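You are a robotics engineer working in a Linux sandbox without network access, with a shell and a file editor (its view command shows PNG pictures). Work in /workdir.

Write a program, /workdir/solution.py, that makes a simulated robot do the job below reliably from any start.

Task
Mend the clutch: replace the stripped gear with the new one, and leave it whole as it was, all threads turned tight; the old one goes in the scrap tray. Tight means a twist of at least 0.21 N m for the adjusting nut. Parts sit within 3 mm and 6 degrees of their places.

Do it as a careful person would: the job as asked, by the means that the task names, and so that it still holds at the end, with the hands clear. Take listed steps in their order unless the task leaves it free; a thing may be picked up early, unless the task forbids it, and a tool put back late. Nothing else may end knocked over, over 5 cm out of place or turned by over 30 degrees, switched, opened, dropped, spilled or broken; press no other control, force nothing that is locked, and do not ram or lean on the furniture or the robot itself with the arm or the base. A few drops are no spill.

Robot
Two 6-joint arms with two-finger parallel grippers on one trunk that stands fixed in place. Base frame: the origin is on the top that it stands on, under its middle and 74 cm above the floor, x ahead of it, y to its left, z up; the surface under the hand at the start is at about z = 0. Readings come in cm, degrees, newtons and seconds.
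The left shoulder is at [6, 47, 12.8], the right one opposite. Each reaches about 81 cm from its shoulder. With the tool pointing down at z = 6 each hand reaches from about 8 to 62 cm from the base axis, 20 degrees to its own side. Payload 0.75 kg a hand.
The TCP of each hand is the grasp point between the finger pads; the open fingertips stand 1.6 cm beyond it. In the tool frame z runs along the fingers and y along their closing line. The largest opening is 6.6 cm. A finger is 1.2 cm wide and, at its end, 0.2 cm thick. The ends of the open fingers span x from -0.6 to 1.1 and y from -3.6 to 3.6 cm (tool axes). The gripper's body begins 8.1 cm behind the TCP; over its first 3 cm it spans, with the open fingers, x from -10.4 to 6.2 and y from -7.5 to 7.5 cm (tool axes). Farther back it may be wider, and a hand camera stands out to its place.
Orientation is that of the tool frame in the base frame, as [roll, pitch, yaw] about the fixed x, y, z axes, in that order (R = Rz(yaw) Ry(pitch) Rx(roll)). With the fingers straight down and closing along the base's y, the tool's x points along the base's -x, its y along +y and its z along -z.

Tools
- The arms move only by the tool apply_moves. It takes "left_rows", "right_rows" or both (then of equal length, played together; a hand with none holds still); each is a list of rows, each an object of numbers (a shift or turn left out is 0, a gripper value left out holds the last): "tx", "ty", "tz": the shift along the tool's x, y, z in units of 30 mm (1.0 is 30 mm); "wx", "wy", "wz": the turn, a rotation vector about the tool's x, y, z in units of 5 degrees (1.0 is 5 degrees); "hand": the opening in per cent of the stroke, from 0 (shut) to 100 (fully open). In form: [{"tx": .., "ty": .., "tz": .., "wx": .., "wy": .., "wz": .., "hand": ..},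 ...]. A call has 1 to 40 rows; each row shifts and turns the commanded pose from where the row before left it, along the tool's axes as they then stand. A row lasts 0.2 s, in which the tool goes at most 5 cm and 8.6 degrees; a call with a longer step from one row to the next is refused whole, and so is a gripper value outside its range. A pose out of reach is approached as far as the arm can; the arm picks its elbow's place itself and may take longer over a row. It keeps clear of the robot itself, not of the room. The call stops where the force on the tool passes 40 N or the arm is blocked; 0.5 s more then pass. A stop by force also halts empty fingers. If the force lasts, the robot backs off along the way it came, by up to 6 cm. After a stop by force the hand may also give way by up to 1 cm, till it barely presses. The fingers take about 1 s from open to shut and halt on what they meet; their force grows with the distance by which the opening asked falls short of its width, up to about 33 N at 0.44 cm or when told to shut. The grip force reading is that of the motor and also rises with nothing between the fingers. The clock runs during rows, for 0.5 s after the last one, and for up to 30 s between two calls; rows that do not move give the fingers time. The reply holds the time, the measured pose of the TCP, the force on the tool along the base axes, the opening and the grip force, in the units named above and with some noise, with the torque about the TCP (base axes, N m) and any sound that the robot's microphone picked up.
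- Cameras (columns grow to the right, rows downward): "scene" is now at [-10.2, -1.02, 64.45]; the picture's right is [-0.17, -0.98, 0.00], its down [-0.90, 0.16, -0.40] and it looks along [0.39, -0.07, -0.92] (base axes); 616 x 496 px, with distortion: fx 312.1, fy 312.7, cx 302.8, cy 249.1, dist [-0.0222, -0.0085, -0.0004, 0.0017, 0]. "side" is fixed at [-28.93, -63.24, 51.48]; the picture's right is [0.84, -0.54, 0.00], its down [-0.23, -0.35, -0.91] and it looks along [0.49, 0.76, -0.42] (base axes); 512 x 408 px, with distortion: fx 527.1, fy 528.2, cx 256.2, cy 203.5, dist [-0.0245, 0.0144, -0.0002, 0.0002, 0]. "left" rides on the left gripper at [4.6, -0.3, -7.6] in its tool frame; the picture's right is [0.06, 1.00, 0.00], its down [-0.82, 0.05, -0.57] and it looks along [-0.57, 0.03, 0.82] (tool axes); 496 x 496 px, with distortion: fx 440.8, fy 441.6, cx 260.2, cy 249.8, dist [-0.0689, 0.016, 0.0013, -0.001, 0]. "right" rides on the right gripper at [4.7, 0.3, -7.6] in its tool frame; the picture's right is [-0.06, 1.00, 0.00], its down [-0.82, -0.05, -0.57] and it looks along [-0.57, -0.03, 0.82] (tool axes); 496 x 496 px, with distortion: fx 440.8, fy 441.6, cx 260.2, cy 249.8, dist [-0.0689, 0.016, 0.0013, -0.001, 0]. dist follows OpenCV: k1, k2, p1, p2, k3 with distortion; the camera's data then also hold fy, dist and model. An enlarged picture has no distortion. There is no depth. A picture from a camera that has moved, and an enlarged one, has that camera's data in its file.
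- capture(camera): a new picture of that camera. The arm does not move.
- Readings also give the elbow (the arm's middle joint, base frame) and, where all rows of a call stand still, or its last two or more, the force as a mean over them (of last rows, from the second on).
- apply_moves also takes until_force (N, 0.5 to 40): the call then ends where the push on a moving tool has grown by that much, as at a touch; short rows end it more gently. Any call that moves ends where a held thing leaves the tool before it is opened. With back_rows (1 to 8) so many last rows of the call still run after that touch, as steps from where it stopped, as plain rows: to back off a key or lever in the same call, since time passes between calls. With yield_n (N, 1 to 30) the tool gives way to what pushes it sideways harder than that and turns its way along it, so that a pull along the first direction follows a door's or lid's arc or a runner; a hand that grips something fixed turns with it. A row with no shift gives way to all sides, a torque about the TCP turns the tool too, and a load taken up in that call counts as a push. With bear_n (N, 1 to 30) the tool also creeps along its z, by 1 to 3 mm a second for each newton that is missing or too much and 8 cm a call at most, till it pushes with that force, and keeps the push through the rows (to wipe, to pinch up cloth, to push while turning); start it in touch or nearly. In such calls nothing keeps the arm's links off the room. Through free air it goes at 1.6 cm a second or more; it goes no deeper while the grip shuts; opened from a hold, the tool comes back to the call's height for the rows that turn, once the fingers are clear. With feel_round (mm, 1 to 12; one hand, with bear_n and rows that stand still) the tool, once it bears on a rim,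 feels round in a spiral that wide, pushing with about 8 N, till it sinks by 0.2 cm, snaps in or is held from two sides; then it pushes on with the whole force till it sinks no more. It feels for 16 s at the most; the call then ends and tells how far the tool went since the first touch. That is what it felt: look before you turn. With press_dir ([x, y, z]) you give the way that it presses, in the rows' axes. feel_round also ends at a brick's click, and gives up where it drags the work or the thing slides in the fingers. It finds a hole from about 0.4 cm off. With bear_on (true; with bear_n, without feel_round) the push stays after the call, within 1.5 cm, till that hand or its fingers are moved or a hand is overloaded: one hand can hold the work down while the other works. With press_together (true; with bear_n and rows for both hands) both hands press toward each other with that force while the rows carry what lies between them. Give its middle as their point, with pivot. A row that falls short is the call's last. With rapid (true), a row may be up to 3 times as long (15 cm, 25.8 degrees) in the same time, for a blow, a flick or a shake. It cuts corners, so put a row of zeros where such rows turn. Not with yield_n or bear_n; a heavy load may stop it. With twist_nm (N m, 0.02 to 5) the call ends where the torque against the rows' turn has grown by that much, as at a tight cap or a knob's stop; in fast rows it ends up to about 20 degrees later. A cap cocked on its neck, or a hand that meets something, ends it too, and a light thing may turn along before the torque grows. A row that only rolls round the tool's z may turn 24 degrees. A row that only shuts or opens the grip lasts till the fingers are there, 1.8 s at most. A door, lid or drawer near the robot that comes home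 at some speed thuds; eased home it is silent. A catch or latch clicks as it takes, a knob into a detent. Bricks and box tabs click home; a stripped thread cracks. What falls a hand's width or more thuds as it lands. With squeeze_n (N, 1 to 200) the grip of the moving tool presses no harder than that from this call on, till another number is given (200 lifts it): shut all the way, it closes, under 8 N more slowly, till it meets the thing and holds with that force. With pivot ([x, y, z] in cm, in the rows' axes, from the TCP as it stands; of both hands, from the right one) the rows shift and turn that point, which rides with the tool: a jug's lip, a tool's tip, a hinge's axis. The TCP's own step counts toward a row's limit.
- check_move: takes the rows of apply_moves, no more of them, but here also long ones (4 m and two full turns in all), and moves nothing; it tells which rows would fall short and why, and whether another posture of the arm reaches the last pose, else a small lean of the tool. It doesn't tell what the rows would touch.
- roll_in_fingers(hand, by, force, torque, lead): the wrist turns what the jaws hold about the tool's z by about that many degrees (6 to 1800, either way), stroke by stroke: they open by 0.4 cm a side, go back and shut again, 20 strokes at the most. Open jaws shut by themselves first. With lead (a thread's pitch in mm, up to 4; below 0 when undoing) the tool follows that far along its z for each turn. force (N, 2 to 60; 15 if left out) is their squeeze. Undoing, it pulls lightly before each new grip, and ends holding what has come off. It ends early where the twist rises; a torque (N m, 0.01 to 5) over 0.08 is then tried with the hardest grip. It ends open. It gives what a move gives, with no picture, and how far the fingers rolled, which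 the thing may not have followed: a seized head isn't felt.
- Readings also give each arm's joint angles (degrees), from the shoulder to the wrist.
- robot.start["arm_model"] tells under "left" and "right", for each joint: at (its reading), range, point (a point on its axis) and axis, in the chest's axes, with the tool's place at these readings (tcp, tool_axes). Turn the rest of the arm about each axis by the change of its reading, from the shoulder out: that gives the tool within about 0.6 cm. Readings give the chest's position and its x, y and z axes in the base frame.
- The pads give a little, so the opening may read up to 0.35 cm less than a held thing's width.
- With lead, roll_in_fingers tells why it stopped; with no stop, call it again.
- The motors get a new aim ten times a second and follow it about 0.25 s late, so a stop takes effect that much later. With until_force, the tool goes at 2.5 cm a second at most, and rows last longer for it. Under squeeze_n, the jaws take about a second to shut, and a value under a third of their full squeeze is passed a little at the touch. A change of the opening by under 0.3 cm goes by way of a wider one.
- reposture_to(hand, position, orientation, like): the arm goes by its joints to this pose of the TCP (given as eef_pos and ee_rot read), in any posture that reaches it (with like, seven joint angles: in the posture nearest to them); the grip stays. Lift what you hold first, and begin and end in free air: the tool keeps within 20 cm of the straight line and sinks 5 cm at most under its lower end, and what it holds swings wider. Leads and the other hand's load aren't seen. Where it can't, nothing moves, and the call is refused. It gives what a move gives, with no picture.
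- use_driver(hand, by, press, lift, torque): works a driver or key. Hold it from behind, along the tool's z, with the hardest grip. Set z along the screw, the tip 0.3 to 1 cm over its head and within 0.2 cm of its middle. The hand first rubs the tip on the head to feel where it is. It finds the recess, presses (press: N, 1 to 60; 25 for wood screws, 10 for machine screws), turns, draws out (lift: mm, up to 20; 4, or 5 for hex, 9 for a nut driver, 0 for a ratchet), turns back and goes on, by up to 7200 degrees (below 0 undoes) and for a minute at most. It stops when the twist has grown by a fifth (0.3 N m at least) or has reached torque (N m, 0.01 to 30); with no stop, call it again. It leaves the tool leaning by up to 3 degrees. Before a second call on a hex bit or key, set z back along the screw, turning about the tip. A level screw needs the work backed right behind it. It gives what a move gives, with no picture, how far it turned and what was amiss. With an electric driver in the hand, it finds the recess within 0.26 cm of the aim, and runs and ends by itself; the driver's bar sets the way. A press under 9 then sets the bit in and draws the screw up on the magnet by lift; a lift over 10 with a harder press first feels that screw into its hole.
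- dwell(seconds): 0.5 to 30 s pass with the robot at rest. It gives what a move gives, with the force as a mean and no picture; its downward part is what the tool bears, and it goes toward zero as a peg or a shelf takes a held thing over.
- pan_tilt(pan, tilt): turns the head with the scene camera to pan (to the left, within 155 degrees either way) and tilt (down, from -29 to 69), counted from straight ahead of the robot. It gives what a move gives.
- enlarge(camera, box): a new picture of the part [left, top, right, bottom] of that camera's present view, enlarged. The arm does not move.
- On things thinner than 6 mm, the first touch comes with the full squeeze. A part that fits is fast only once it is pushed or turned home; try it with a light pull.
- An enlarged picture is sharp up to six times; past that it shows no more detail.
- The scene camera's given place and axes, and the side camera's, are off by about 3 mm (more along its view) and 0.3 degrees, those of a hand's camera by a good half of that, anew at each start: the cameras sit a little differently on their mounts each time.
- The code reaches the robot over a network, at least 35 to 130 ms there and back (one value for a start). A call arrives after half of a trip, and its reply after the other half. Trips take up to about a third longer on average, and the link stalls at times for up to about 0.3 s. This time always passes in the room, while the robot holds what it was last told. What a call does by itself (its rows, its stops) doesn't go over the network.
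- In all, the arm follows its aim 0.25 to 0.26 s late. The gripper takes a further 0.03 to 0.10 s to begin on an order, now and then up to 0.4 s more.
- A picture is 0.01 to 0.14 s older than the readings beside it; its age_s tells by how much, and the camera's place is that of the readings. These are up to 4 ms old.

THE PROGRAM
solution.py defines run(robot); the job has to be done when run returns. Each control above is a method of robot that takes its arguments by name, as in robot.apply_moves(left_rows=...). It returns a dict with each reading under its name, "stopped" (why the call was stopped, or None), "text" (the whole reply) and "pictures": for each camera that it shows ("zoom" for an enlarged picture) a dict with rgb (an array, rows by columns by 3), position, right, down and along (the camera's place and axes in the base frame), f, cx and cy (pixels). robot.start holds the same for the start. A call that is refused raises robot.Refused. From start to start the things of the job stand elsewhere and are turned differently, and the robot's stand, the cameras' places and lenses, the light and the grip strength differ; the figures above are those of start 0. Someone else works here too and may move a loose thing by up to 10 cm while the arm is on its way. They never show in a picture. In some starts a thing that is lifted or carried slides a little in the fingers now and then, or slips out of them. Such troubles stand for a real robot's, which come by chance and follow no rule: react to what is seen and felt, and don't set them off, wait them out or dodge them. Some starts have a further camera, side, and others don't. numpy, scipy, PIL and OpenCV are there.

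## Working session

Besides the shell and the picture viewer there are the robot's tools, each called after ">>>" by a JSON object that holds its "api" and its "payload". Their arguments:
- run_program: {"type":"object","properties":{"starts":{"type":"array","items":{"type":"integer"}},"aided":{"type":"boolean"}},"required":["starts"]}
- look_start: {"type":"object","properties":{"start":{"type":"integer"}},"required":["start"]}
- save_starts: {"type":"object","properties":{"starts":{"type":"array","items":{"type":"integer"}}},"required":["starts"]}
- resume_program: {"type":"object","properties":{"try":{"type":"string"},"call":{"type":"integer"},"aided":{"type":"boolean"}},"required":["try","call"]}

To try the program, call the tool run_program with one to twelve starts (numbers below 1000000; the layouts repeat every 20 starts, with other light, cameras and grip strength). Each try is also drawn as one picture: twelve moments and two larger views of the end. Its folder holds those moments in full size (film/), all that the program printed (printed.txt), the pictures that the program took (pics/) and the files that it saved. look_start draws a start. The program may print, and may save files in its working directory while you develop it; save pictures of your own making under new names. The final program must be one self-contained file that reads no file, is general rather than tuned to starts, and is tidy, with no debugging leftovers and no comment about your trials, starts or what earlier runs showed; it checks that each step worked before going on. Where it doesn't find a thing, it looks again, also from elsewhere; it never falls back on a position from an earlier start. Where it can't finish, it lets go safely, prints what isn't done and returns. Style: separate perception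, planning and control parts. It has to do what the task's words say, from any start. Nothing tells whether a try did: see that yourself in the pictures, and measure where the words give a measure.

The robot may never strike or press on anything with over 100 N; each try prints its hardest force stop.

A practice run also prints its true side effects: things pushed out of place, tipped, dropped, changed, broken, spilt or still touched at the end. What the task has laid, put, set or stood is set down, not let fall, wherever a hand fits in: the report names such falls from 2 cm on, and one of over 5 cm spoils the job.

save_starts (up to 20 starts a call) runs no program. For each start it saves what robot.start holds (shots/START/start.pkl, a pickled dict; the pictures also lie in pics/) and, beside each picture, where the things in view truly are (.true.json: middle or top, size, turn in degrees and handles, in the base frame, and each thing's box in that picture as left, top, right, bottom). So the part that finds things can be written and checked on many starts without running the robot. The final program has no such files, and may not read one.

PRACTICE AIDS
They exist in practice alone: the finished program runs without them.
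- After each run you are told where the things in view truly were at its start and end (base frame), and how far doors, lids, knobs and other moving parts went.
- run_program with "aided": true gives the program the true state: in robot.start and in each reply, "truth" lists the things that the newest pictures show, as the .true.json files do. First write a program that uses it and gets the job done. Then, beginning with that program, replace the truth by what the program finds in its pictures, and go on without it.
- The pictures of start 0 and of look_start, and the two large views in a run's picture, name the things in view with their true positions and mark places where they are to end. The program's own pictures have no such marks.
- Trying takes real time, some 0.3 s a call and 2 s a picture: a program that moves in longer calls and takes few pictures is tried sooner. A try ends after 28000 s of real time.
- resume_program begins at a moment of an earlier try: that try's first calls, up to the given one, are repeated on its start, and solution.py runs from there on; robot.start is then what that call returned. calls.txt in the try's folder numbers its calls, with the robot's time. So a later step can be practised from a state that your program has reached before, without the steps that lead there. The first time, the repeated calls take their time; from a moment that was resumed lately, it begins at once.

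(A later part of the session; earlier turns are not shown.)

View /workdir/pics/m_scene0.png

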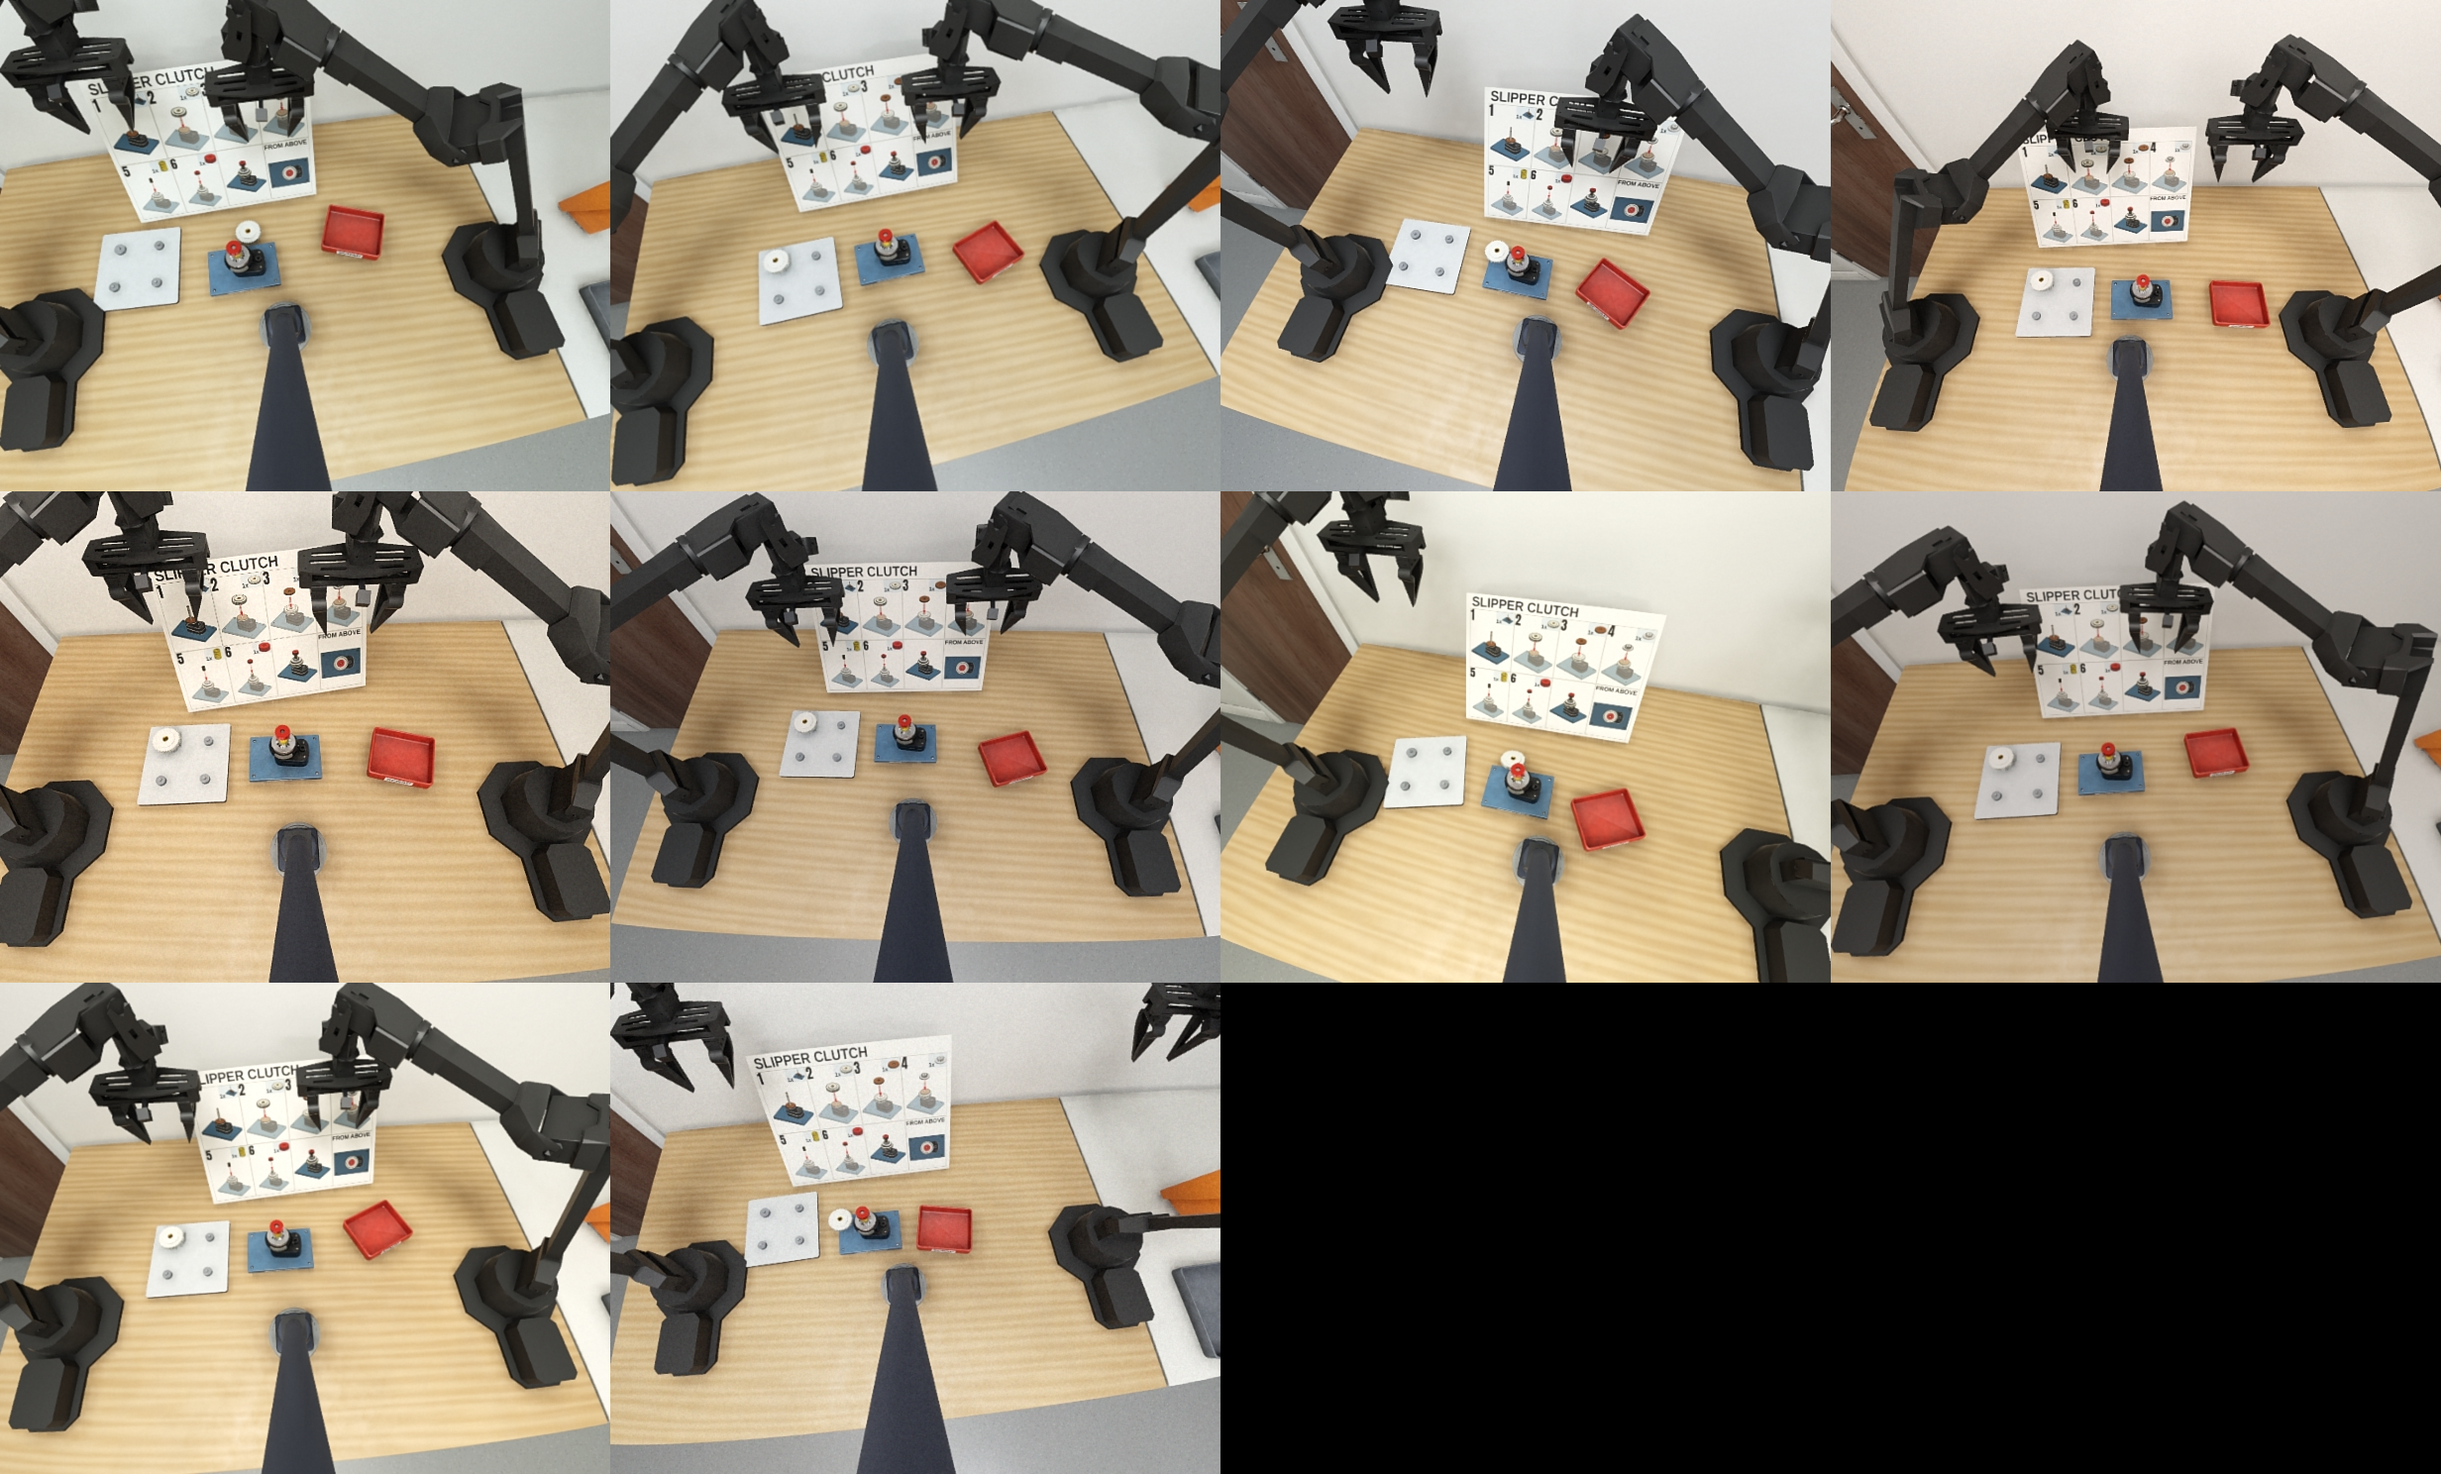

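View /workdir/pics/m_scene1.png

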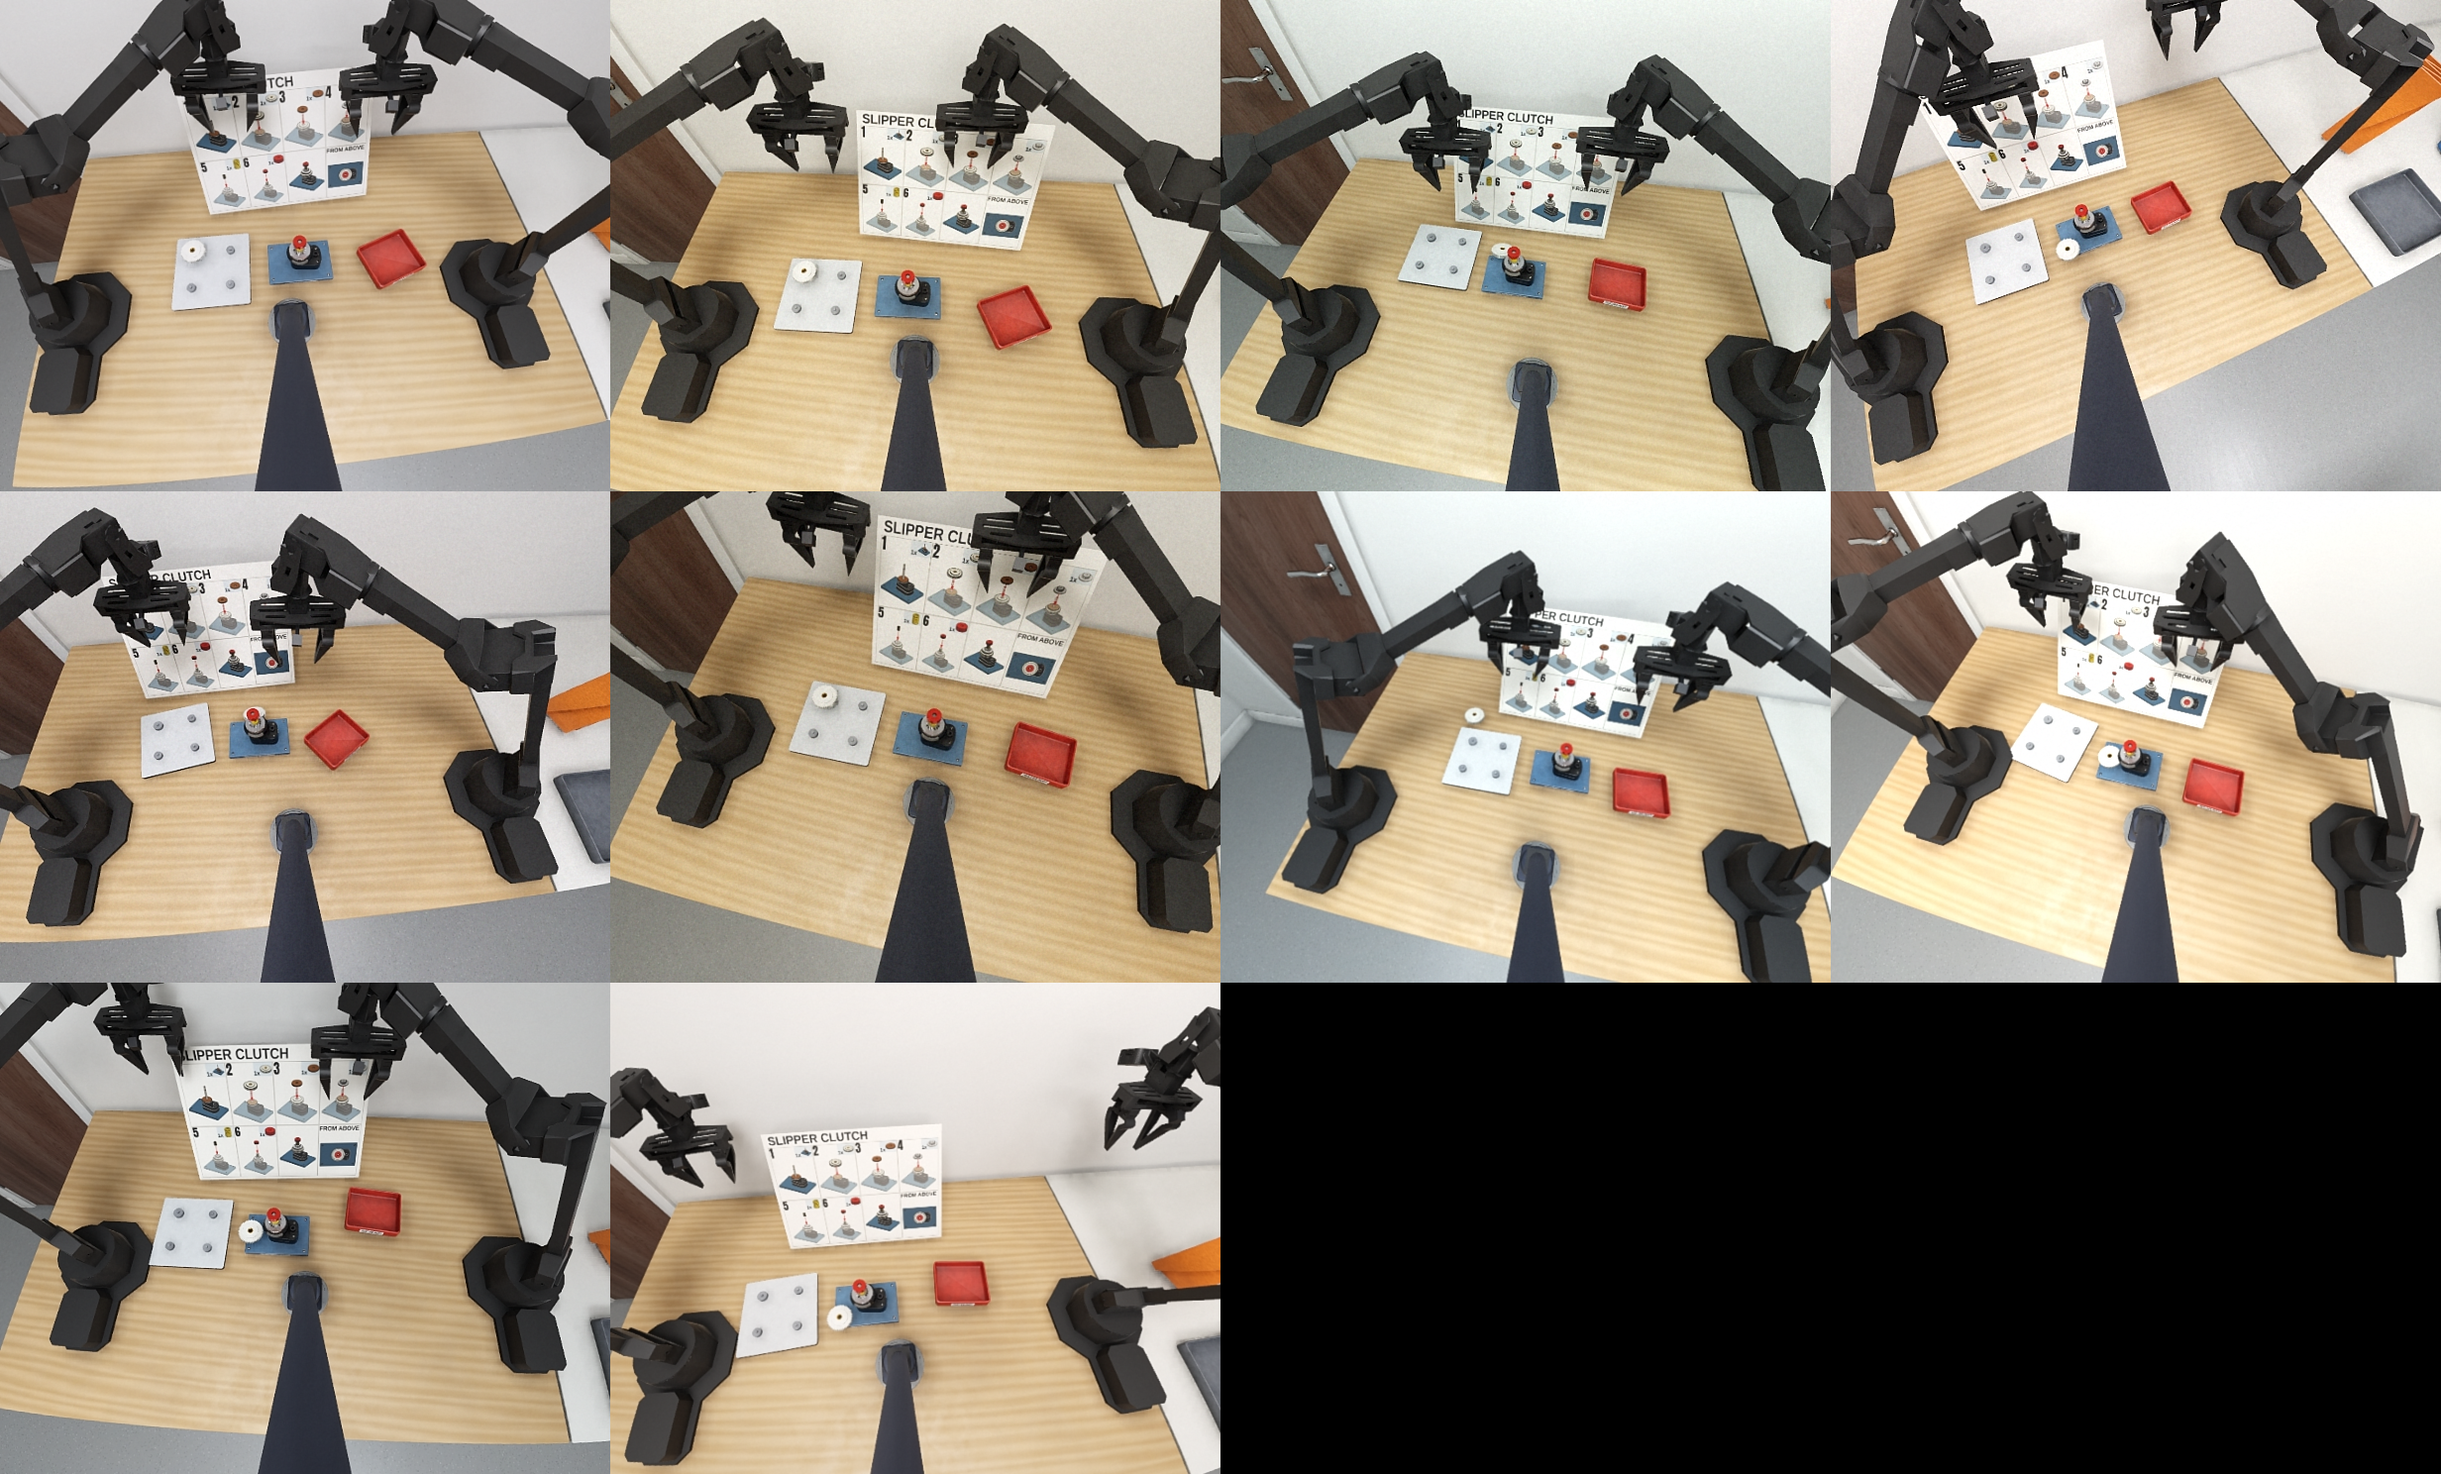

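```bash
cd /workdir; cat > solution.py <<'EOF'
import numpy as np, time
from PIL import Image
def run(robot):
    print([m for m in dir(robot) if not m.startswith('_')])
    print(robot.start.get('truth'))
    def z(cam, box, name):
        t=time.time()
        r=robot.enlarge(camera=cam, box=box)
        p=r['pictures']['zoom']
        print(name, time.time()-t, list(r), {k:(v if k!='rgb' else v.shape) for k,v in p.items()})
        print(r['text'])
    z('side',[205,195,295,285],'a')
    z('side',[170,175,260,265],'b')
    z('scene',[195,210,295,310],'c')
    z('scene',[90,222,190,322],'d')
    z('right',[100,230,340,496],'e')
    z('right',[290,40,460,210],'f')
    z('right',[300,230,496,496],'g')
    z('left',[40,190,260,410],'h')
    z('left',[230,190,450,410],'i')
    z('left',[90,50,380,210],'j')
    r=robot.apply_moves(left_rows=[{'tx':1}]*3)
    print(r['text'], list(r), list(r['pictures']))
EOF
```

```text
(no output)
```

>>> {"api": "run_program", "payload": {"starts": [0], "aided": true}}

```text
start 0: the program ran to its end; ended at 2 s after 11 calls; force stops 0; side effects: none; picture: runs/002_start0/film.png
truly, at the start (base frame, cm): new gear middle [23.1, 5.1, 0.7], turned -68.0 degrees; friction disc middle [14.5, 7.0, 7.6], turned -90.0 degrees; pressure plate middle [14.5, 7.0, 8.5], turned -90.0 degrees; clutch spring middle [14.5, 7.0, 10.1], turned -90.0 degrees; adjusting nut middle [14.5, 7.0, 11.8], turned -90.0 degrees; stripped gear middle [14.5, 7.0, 6.7], turned -90.0 degrees; scrap tray top [18.7, -18.3, 0.4], turned -112.0 degrees; clutch leaflet middle [40.0, 8.9, 13.3], turned -89.0 degrees; gearbox stand middle [14.5, 7.0, 6.1], turned -90.0 degrees; scrap tray middle [18.7, -18.3, 1.4], turned -112.0 degrees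; peg board middle [18.8, 29.9, 1.1], turned -93.0 degrees
truly, at the end (base frame, cm): new gear middle [23.1, 5.1, 0.7], turned -68.0 degrees; friction disc middle [14.5, 7.0, 7.6], turned -90.0 degrees; pressure plate middle [14.5, 7.0, 8.5], turned -90.0 degrees; clutch spring middle [14.5, 7.0, 10.1], turned -90.0 degrees; adjusting nut middle [14.5, 7.0, 11.8], turned -90.0 degrees; stripped gear middle [14.5, 7.0, 6.7], turned -90.0 degrees; scrap tray top [18.7, -18.3, 0.4], turned -112.0 degrees; clutch leaflet middle [40.0, 8.9, 13.3], turned -89.0 degrees; gearbox stand middle [14.5, 7.0, 6.1], turned -90.0 degrees; scrap tray middle [18.7, -18.3, 1.4], turned -112.0 degrees; peg board middle [18.8, 29.9, 1.1], turned -93.0 degrees
': 6.5, 'cy': 36.6, 'age_s': 0.028, 'rgb': (496, 496, 3)}
1.80 times; it has an f, cx and cy of its own
h 0.4200901985168457 ['stopped', 'text', '2.20 times; it has an f, cx and cy of its own', 'truth', 'pictures'] {'position': array([24.59, 19.9 , 38.4 ]), 'right': array([-0.06  ,  0.9982,  0.0106]), 'down': array([0.8184, 0.0431, 0.573 ]), 'along': array([ 0.5715,  0.043 , -0.8195]), 'f': 971.8, 'cx': 496.3, 'cy': 134.9, 'age_s': 0.04, 'rgb': (496, 496, 3)}
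2.20 times; it has an f, cx and cy of its own
i 0.3831355571746826 ['stopped', 'text', '2.21 times; it has an f, cx and cy of its own', 'truth', 'pictures'] {'position': array([24.59, 19.9 , 38.4 ]), 'right': array([-0.06  ,  0.9982,  0.0106]), 'down': array([0.8184, 0.0431, 0.5731]), 'along': array([ 0.5715,  0.043 , -0.8195]), 'f': 974.4, 'cx': 67.1, 'cy': 134.6, 'age_s': 0.024, 'rgb': (496, 496, 3)}
2.21 times; it has an f, cx and cy of its own
j 0.42107295989990234 ['stopped', 'text', '1.67 times; it has an f, cx and cy of its own', 'truth', 'pictures'] {'position': array([24.59, 19.9 , 38.4 ]), 'right': array([-0.06  ,  0.9982,  0.0106]), 'down': array([0.8184, 0.0431, 0.5731]), 'along': array([ 0.5715,  0.043 , -0.8195]), 'f': 737.1, 'cx': 291.2, 'cy': 452.2, 'age_s': 0.028, 'rgb': (496, 496, 3)}
1.67 times; it has an f, cx and cy of its own
clock: 1.8
left_eef_pos: [20.39, 20.01, 30.65]
left_ee_rot: [178.8, -0.4, 179.9]
left_ft_force: [2.5, -5.2, 4.4]
left_torque: [0.11, 0.0, 0.01]
left_width: 6.61
left_finger_force: 0.1
left_joint angles: [62.1, -7.6, 0.0, 83.6, -0.2, 105.3, 61.9]
left_elbow: [6.88, 45.3, 43.29]
right_eef_pos: [28.92, -2.84, 25.18]
right_ee_rot: [-179.2, -0.4, 180.0]
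right_ft_force: [1.3, 2.2, 0.3]
right_torque: [-0.04, 0.0, -0.04]
right_width: 6.61
right_finger_force: 0.0
right_joint angles: [62.6, 35.7, 0.0, 31.8, 0.1, 113.4, 62.5]
right_elbow: [16.3, -27.22, 33.71]
left joints allow a turn about the tool's z of: [230.0, -110.0]
chest position: [-0.01, 0.0, 12.79]
chest axes: [[1.0, 0.0, 0.0], [0.0, 1.0, 0.0], [0.0, 0.0, 1.0]]
head pan, tilt: [-9.9, 66.4] ['stopped', 'text', 'clock', 'left_eef_pos', 'left_ee_rot', 'left_ft_force', 'left_torque', 'left_width', 'left_finger_force', 'left_joint angles', 'left_elbow', 'right_eef_pos', 'right_ee_rot', 'right_ft_force', 'right_torque', 'right_width', 'right_finger_force', 'right_joint angles', 'right_elbow', "left joints allow a turn about the tool's z of", 'chest position', 'chest axes', 'head pan, tilt', 'truth', 'pictures'] []
```

```bash
cd /workdir; ls -R runs/002_start0 | head -60; head -c 1500 runs/002_start0/printed.txt; cat runs/002_start0/calls.txt; cat > mont.py <<'EOF'
import sys
from PIL import Image, ImageDraw
def mont(files, out, cols=3, size=496):
    ims=[Image.open(f).convert('RGB') for f in files]
    rows=(len(ims)+cols-1)//cols
    M=Image.new('RGB',(size*cols,size*rows))
    for k,im in enumerate(ims):
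        s=size/max(im.size); im=im.resize((int(im.size[0]*s),int(im.size[1]*s)),Image.LANCZOS)
        ImageDraw.Draw(im).text((3,3),files[k].split('/')[-1],fill=(255,0,255))
        M.paste(im,((k%cols)*size,(k//cols)*size))
    M.save(out)
if __name__=='__main__':
    mont(sys.argv[3:],'/workdir/pics/m.png',int(sys.argv[1]),int(sys.argv[2]))
EOF
python3 mont.py 4 496 $(ls runs/002_start0/pics/*zoom*.png)
```

```text
runs/002_start0:
calls.txt
film
film.png
pics
printed.txt
solution.py

runs/002_start0/film:
00_0s.png
01_0s.png
02_0s.png
03_0s.png
04_0s.png
05_0s.png
06_2s.png
07_2s.png
08_2s.png
09_2s.png
10_2s.png
11_2s.png

runs/002_start0/pics:
000_left.json
000_left.png
000_right.json
000_right.png
000_scene.json
000_scene.png
000_side.json
000_side.png
001_zoom.json
001_zoom.png
002_zoom.json
002_zoom.png
003_zoom.json
003_zoom.png
004_zoom.json
004_zoom.png
005_zoom.json
005_zoom.png
006_zoom.json
006_zoom.png
007_zoom.json
007_zoom.png
008_zoom.json
008_zoom.png
009_zoom.json
009_zoom.png
010_zoom.json
010_zoom.png
['Refused', 'start']
[{'name': 'new gear', 'centre': [23.1, 5.1, 0.7], 'size': [5.8, 5.8, 1.4], 'yaw': -68.0, 'tilt': 0, 'foot_top_z': [0.0, 1.4]}, {'name': 'friction disc', 'centre': [14.5, 7.0, 7.6], 'size': [4.6, 4.6, 0.5], 'yaw': -90.0, 'tilt': 0, 'foot_top_z': [7.4, 7.9]}, {'name': 'pressure plate', 'centre': [14.5, 7.0, 8.5], 'size': [4.6, 4.6, 1.2], 'yaw': -90.0, 'tilt': 0, 'foot_top_z': [7.9, 9.1]}, {'name': 'clutch spring', 'centre': [14.5, 7.0, 10.1], 'size': [1.5, 1.5, 2.0], 'yaw': -90.0, 'tilt': 0, 'foot_top_z': [9.1, 11.1]}, {'name': 'adjusting nut', 'centre': [14.5, 7.0, 11.8], 'size': [2.8, 2.8, 1.4], 'yaw': -90.0, 'tilt': 0, 'foot_top_z': [11.1, 12.5]}, {'name': 'stripped gear', 'centre': [14.5, 7.0, 6.7], 'size': [5.8, 5.8, 1.4], 'yaw':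 -90.0, 'tilt': 0, 'foot_top_z': [6.0, 7.4]}, {'name': 'scrap tray', 'top': [18.7, -18.3, 0.4], 'size': [11.6, 9.6], 'yaw': -112.0}, {'name': 'clutch leaflet', 'centre': [40.0, 8.9, 13.3], 'size': [42.0, 19.3, 26.5], 'yaw': -89.0, 'tilt': 0, 'foot_top_z': [0.0, 26.5]}, {'name': 'gearbox stand', 'centre': [14.5, 7.0, 6.1], 'size': [15.0, 10.0, 12.2], 'yaw': -90.0, 'tilt': 0, 'foot_top_z': [0.0, 12.2]}, {'name': 'scrap tray', 'centre': [18.7, -18.3, 1.4], 'size': [13.0, 11.0, 2.8], 'yaw': -112.0, 'tilt': 0, 'foot_top_z': [0.0, 2.8]}, {'name': 'peg board', 'centre': [18.8, 29.9, 1.1], 'size': [18.0, 18.0, 2.2], 'yaw': -93.0, 'tilt': 0, 'foot_top_z': [0.0, 2.2]}]
a 0.685354471206665 ['stopped', 'text', '4.56 times; it has an f, cx 1 0.1 s enlarge
2 0.1 s enlarge
3 0.2 s enlarge
4 0.3 s enlarge
5 0.3 s enlarge
6 0.4 s enlarge
7 0.5 s enlarge
8 0.5 s enlarge
9 0.6 s enlarge
10 0.6 s enlarge
11 1.8 s apply_moves
```

View /workdir/pics/m.png

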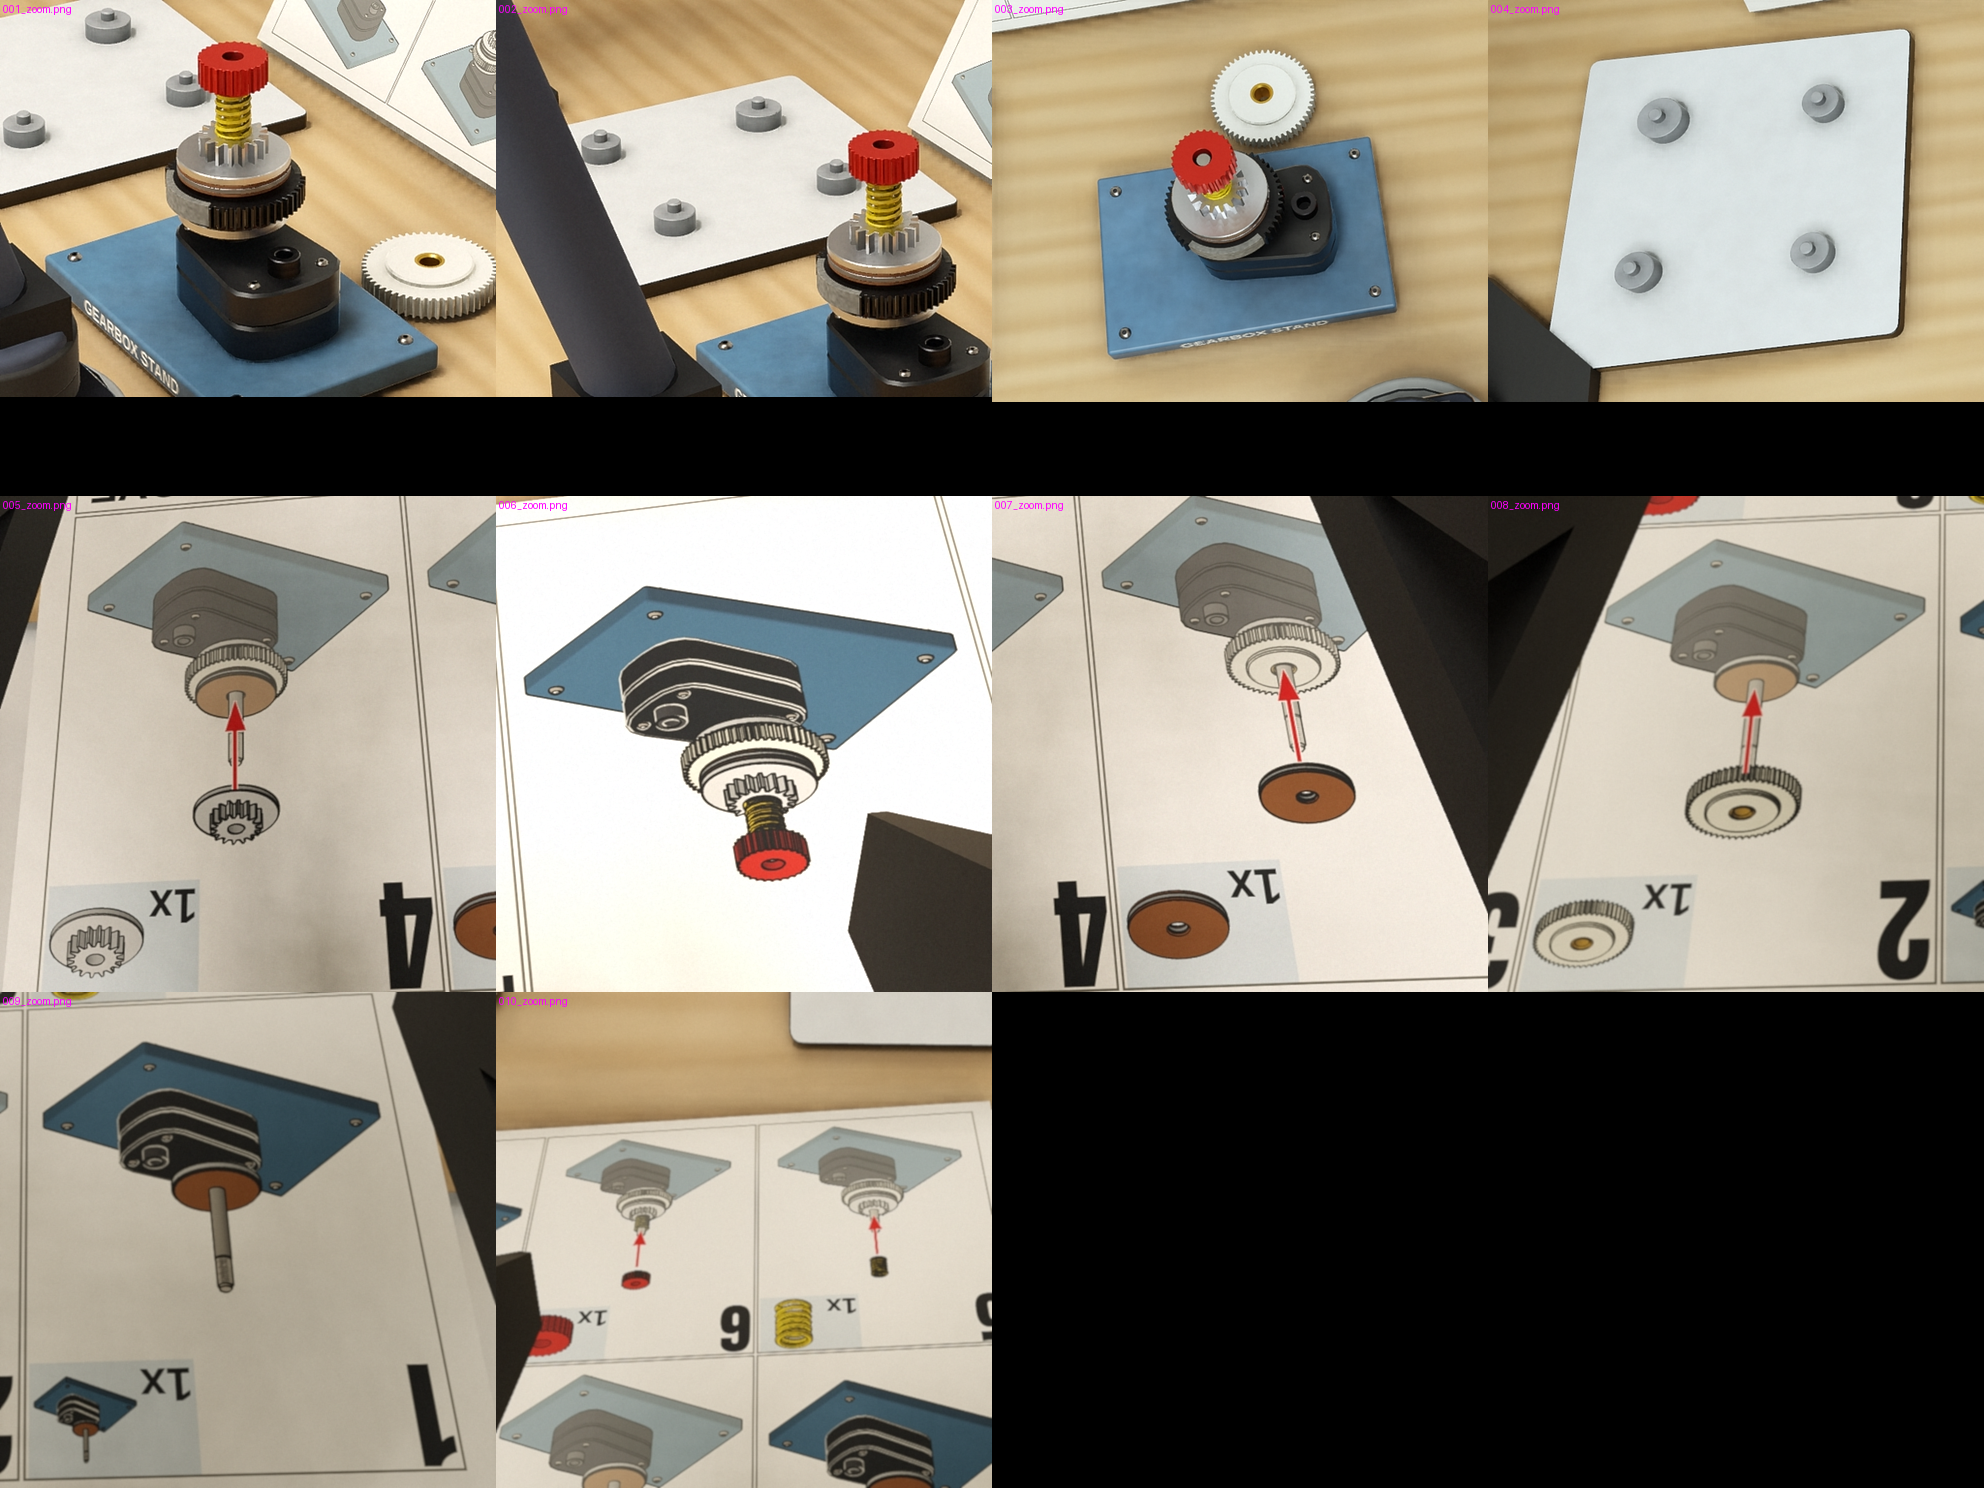

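```bash
cd /workdir; mkdir -p dev; cat > dev/base.py <<'EOF'
import numpy as np, time, pickle, cv2
from scipy.spatial.transform import Rotation as Rot
LOG=[]
def note(*a):
    with open('log.txt','a') as f: print(*a,file=f)
np.set_printoptions(precision=2,suppress=True,linewidth=200)
def down(yaw=0.0):
    return Rot.from_euler('z',yaw,degrees=True).as_matrix()@np.diag([-1.,1,-1])
class Rig:
    def __init__(s,robot):
        s.robot=robot; s.r=dict(robot.start); s.n=0
    def call(s,name,**k):
        r=getattr(s.robot,name)(**k); s.n+=1
        if 'clock' in r: s.r=r
        e={a:b for a,b in r.items() if a!='pictures'}
        e['pics']={c:{a:b for a,b in p.items() if a!='rgb'} for c,p in r['pictures'].items()}
        e['call']=(s.n,name,k); LOG.append(e)
        return r
    def save(s): pickle.dump(LOG,open('log.pkl','wb'))
    def pos(s,h): return np.array(s.r[h+'_eef_pos'],float)
    def rot(s,h): return Rot.from_euler('xyz',s.r[h+'_ee_rot'],degrees=True).as_matrix()
    def rows(s,h,p,R=None,step=2.5,turn=7.0,hand=None):
        p0,R0=s.pos(h),s.rot(h)
        R=R0 if R is None else R
        w=Rot.from_matrix(R0.T@R).as_rotvec(degrees=True); d=np.array(p)-p0
        n=int(max(1,np.ceil(np.linalg.norm(d)/step),np.ceil(np.linalg.norm(w)/turn)))
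        out=[]; Rk=R0
        for k in range(n):
            t=Rk.T@d/n/3
            row=dict(tx=t[0],ty=t[1],tz=t[2],wx=w[0]/n/5,wy=w[1]/n/5,wz=w[2]/n/5)
            if hand is not None: row['hand']=hand
            out.append({a:float(b) for a,b in row.items()}); Rk=Rk@Rot.from_rotvec(w/n,degrees=True).as_matrix()
        return out
    def move(s,h,p,R=None,step=2.5,hand=None,**k):
        rows=s.rows(h,p,R,step,hand=hand)
        for i in range(0,len(rows),40):
            r=s.call('apply_moves',**{h+'_rows':rows[i:i+40]},**k)
        return r
    def go(s,h,p,R,tol=0.05,n=4,hand=None,step=2.5,v=False):
        for i in range(n):
            r=s.move(h,p,R,step,hand=hand)
            e=np.array(p)-s.pos(h); a=Rot.from_matrix(R@s.rot(h).T).as_rotvec(degrees=True)
            if v: note('   go',i,e,a,r[h+'_ft_force'],r[h+'_torque'],r['stopped'])
            if np.linalg.norm(e)<tol and np.linalg.norm(a)<0.5: break
        return r
    def st(s,h,tag=''):
        r=s.r
        extra=[l for l in r['text'].split('\n') if not l.startswith(('left_','right_','chest','head','clock','left joints','right joints'))]
        note(s.n,tag,'t',r['clock'],r[h+'_eef_pos'],r[h+'_ee_rot'],'F',r[h+'_ft_force'],'T',r[h+'_torque'],'w',r[h+'_width'],r[h+'_finger_force'],r['stopped'],extra)
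    def cap(s,c): return s.call('capture',camera=c)['pictures'][c]
    def zoom(s,c,box): return s.call('enlarge',camera=c,box=[int(b) for b in box])['pictures']['zoom']
    def zoomat(s,c,P,half):
        p=s.robot.start['pictures'][c]; d=np.array(P)-p['position']; z=d@p['along']
        u=p['cx']+p['f']*(d@p['right'])/z; v=p['cy']+p['f']*(d@p['down'])/z
        return s.zoom(c,[u-half,v-half,u+half,v+half])
def run(robot):
    g=Rig(robot)
    try: main(g)
    finally: g.save()
EOF
cat > dev/e1.py <<'EOF'
def main(g):
    g.go('right',[22,-22,25],down(0),n=1)
    S=np.array([19.5,2,0])
    g.go('left',S+[0,0,24],down(0),v=True,n=6,tol=0.02)
    for k in range(3):
        g.call('dwell',seconds=2); g.st('left','dwell')
    for yaw in [0,45,90,-45]:
        R=down(yaw)
        P=S+[0,0,19]+R[:,0]*5.5
        for d in ([2,0,0],[-2,0,0],[0,2,0],[0,-2,0],[0,0,2],[0,0,-2]) if yaw==0 else ([0,0,2],):
            g.go('left',P+d,R,n=1)
            g.go('left',P,R,v=True); g.cap('left'); g.st('left',f'yaw{yaw} {d}')
        if yaw==0:
            for w in ([8,0,0],[-8,0,0],[0,8,0],[0,-8,0],[0,0,8],[0,0,-8]):
                g.go('left',P,Rot.from_rotvec(w,degrees=True).as_matrix()@R,n=1)
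                g.go('left',P,R,v=True); g.cap('left'); g.st('left',f'yaw{yaw} w{w}')
        g.go('left',S+[0,0,15.5],R,v=True); g.cap('left'); g.st('left','above')
        g.zoomat('scene',S+[0,0,14],55); g.zoomat('side',S+[0,0,18],90)
        g.go('left',S+[0,0,19],R,n=1)
EOF
cat dev/base.py dev/e1.py > solution.py; grep -o '"name": "new gear[^}]*' shots/{6,12,14}/pics/000_scene.true.json
```

```text
shots/6/pics/000_scene.true.json:"name": "new gear", "centre": [21.7, 9.9, 1.2], "size": [5.8, 5.8, 1.4], "yaw": 121.0, "tilt": 16, "foot_top_z": [-0.6, 3.0], "box": [283, 262, 307, 281]
shots/12/pics/000_scene.true.json:"name": "new gear", "centre": [31.3, 11.2, 1.5], "size": [5.8, 5.8, 1.4], "yaw": 36.0, "tilt": 21, "foot_top_z": [-0.7, 3.6], "box": [274, 245, 295, 261]
shots/14/pics/000_scene.true.json:"name": "new gear", "centre": [31.3, 8.0, 1.5], "size": [5.8, 5.8, 1.4], "yaw": 97.0, "tilt": 21, "foot_top_z": [-0.4, 3.3], "box": [245, 217, 268, 231]
```

>>> {"api": "run_program", "payload": {"starts": [4]}}

```text
start 4: the program ran to its end; ended at 106 s after 132 calls; force stops 0; side effects: none; picture: runs/003_start4/film.png
truly, at the start (base frame, cm): new gear middle [24.0, 27.2, 2.4], turned -90.0 degrees; friction disc middle [19.5, 2.0, 7.6], turned -90.0 degrees; pressure plate middle [19.5, 2.0, 8.5], turned -90.0 degrees; clutch spring middle [19.5, 2.0, 10.1], turned -90.0 degrees; adjusting nut middle [19.5, 2.0, 11.8], turned -90.0 degrees; stripped gear middle [19.5, 2.0, 6.7], turned -90.0 degrees; scrap tray top [18.2, -22.3, 0.4], turned -105.0 degrees; clutch leaflet middle [44.4, 4.4, 13.3], turned -82.0 degrees; gearbox stand middle [19.5, 2.0, 6.1], turned -90.0 degrees; peg board middle [19.5, 23.0, 1.1], turned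 -90.0 degrees; scrap tray middle [18.2, -22.3, 1.4], turned -105.0 degrees
truly, at the end (base frame, cm): new gear middle [24.0, 27.2, 2.4], turned -90.0 degrees; friction disc middle [19.5, 2.0, 7.6], turned -90.0 degrees; pressure plate middle [19.5, 2.0, 8.5], turned -90.0 degrees; clutch spring middle [19.5, 2.0, 10.1], turned -90.0 degrees; adjusting nut middle [19.5, 2.0, 11.8], turned -90.0 degrees; stripped gear middle [19.5, 2.0, 6.7], turned -90.0 degrees; scrap tray top [18.2, -22.3, 0.4], turned -105.0 degrees; gearbox stand middle [19.5, 2.0, 6.1], turned -90.0 degrees; scrap tray middle [18.2, -22.3, 1.4], turned -105.0 degrees; clutch leaflet middle [44.4, 4.4, 13.3], turned -82.0 degrees; peg board middle [19.5, 23.0, 1.1], turned -90.0 degrees
```

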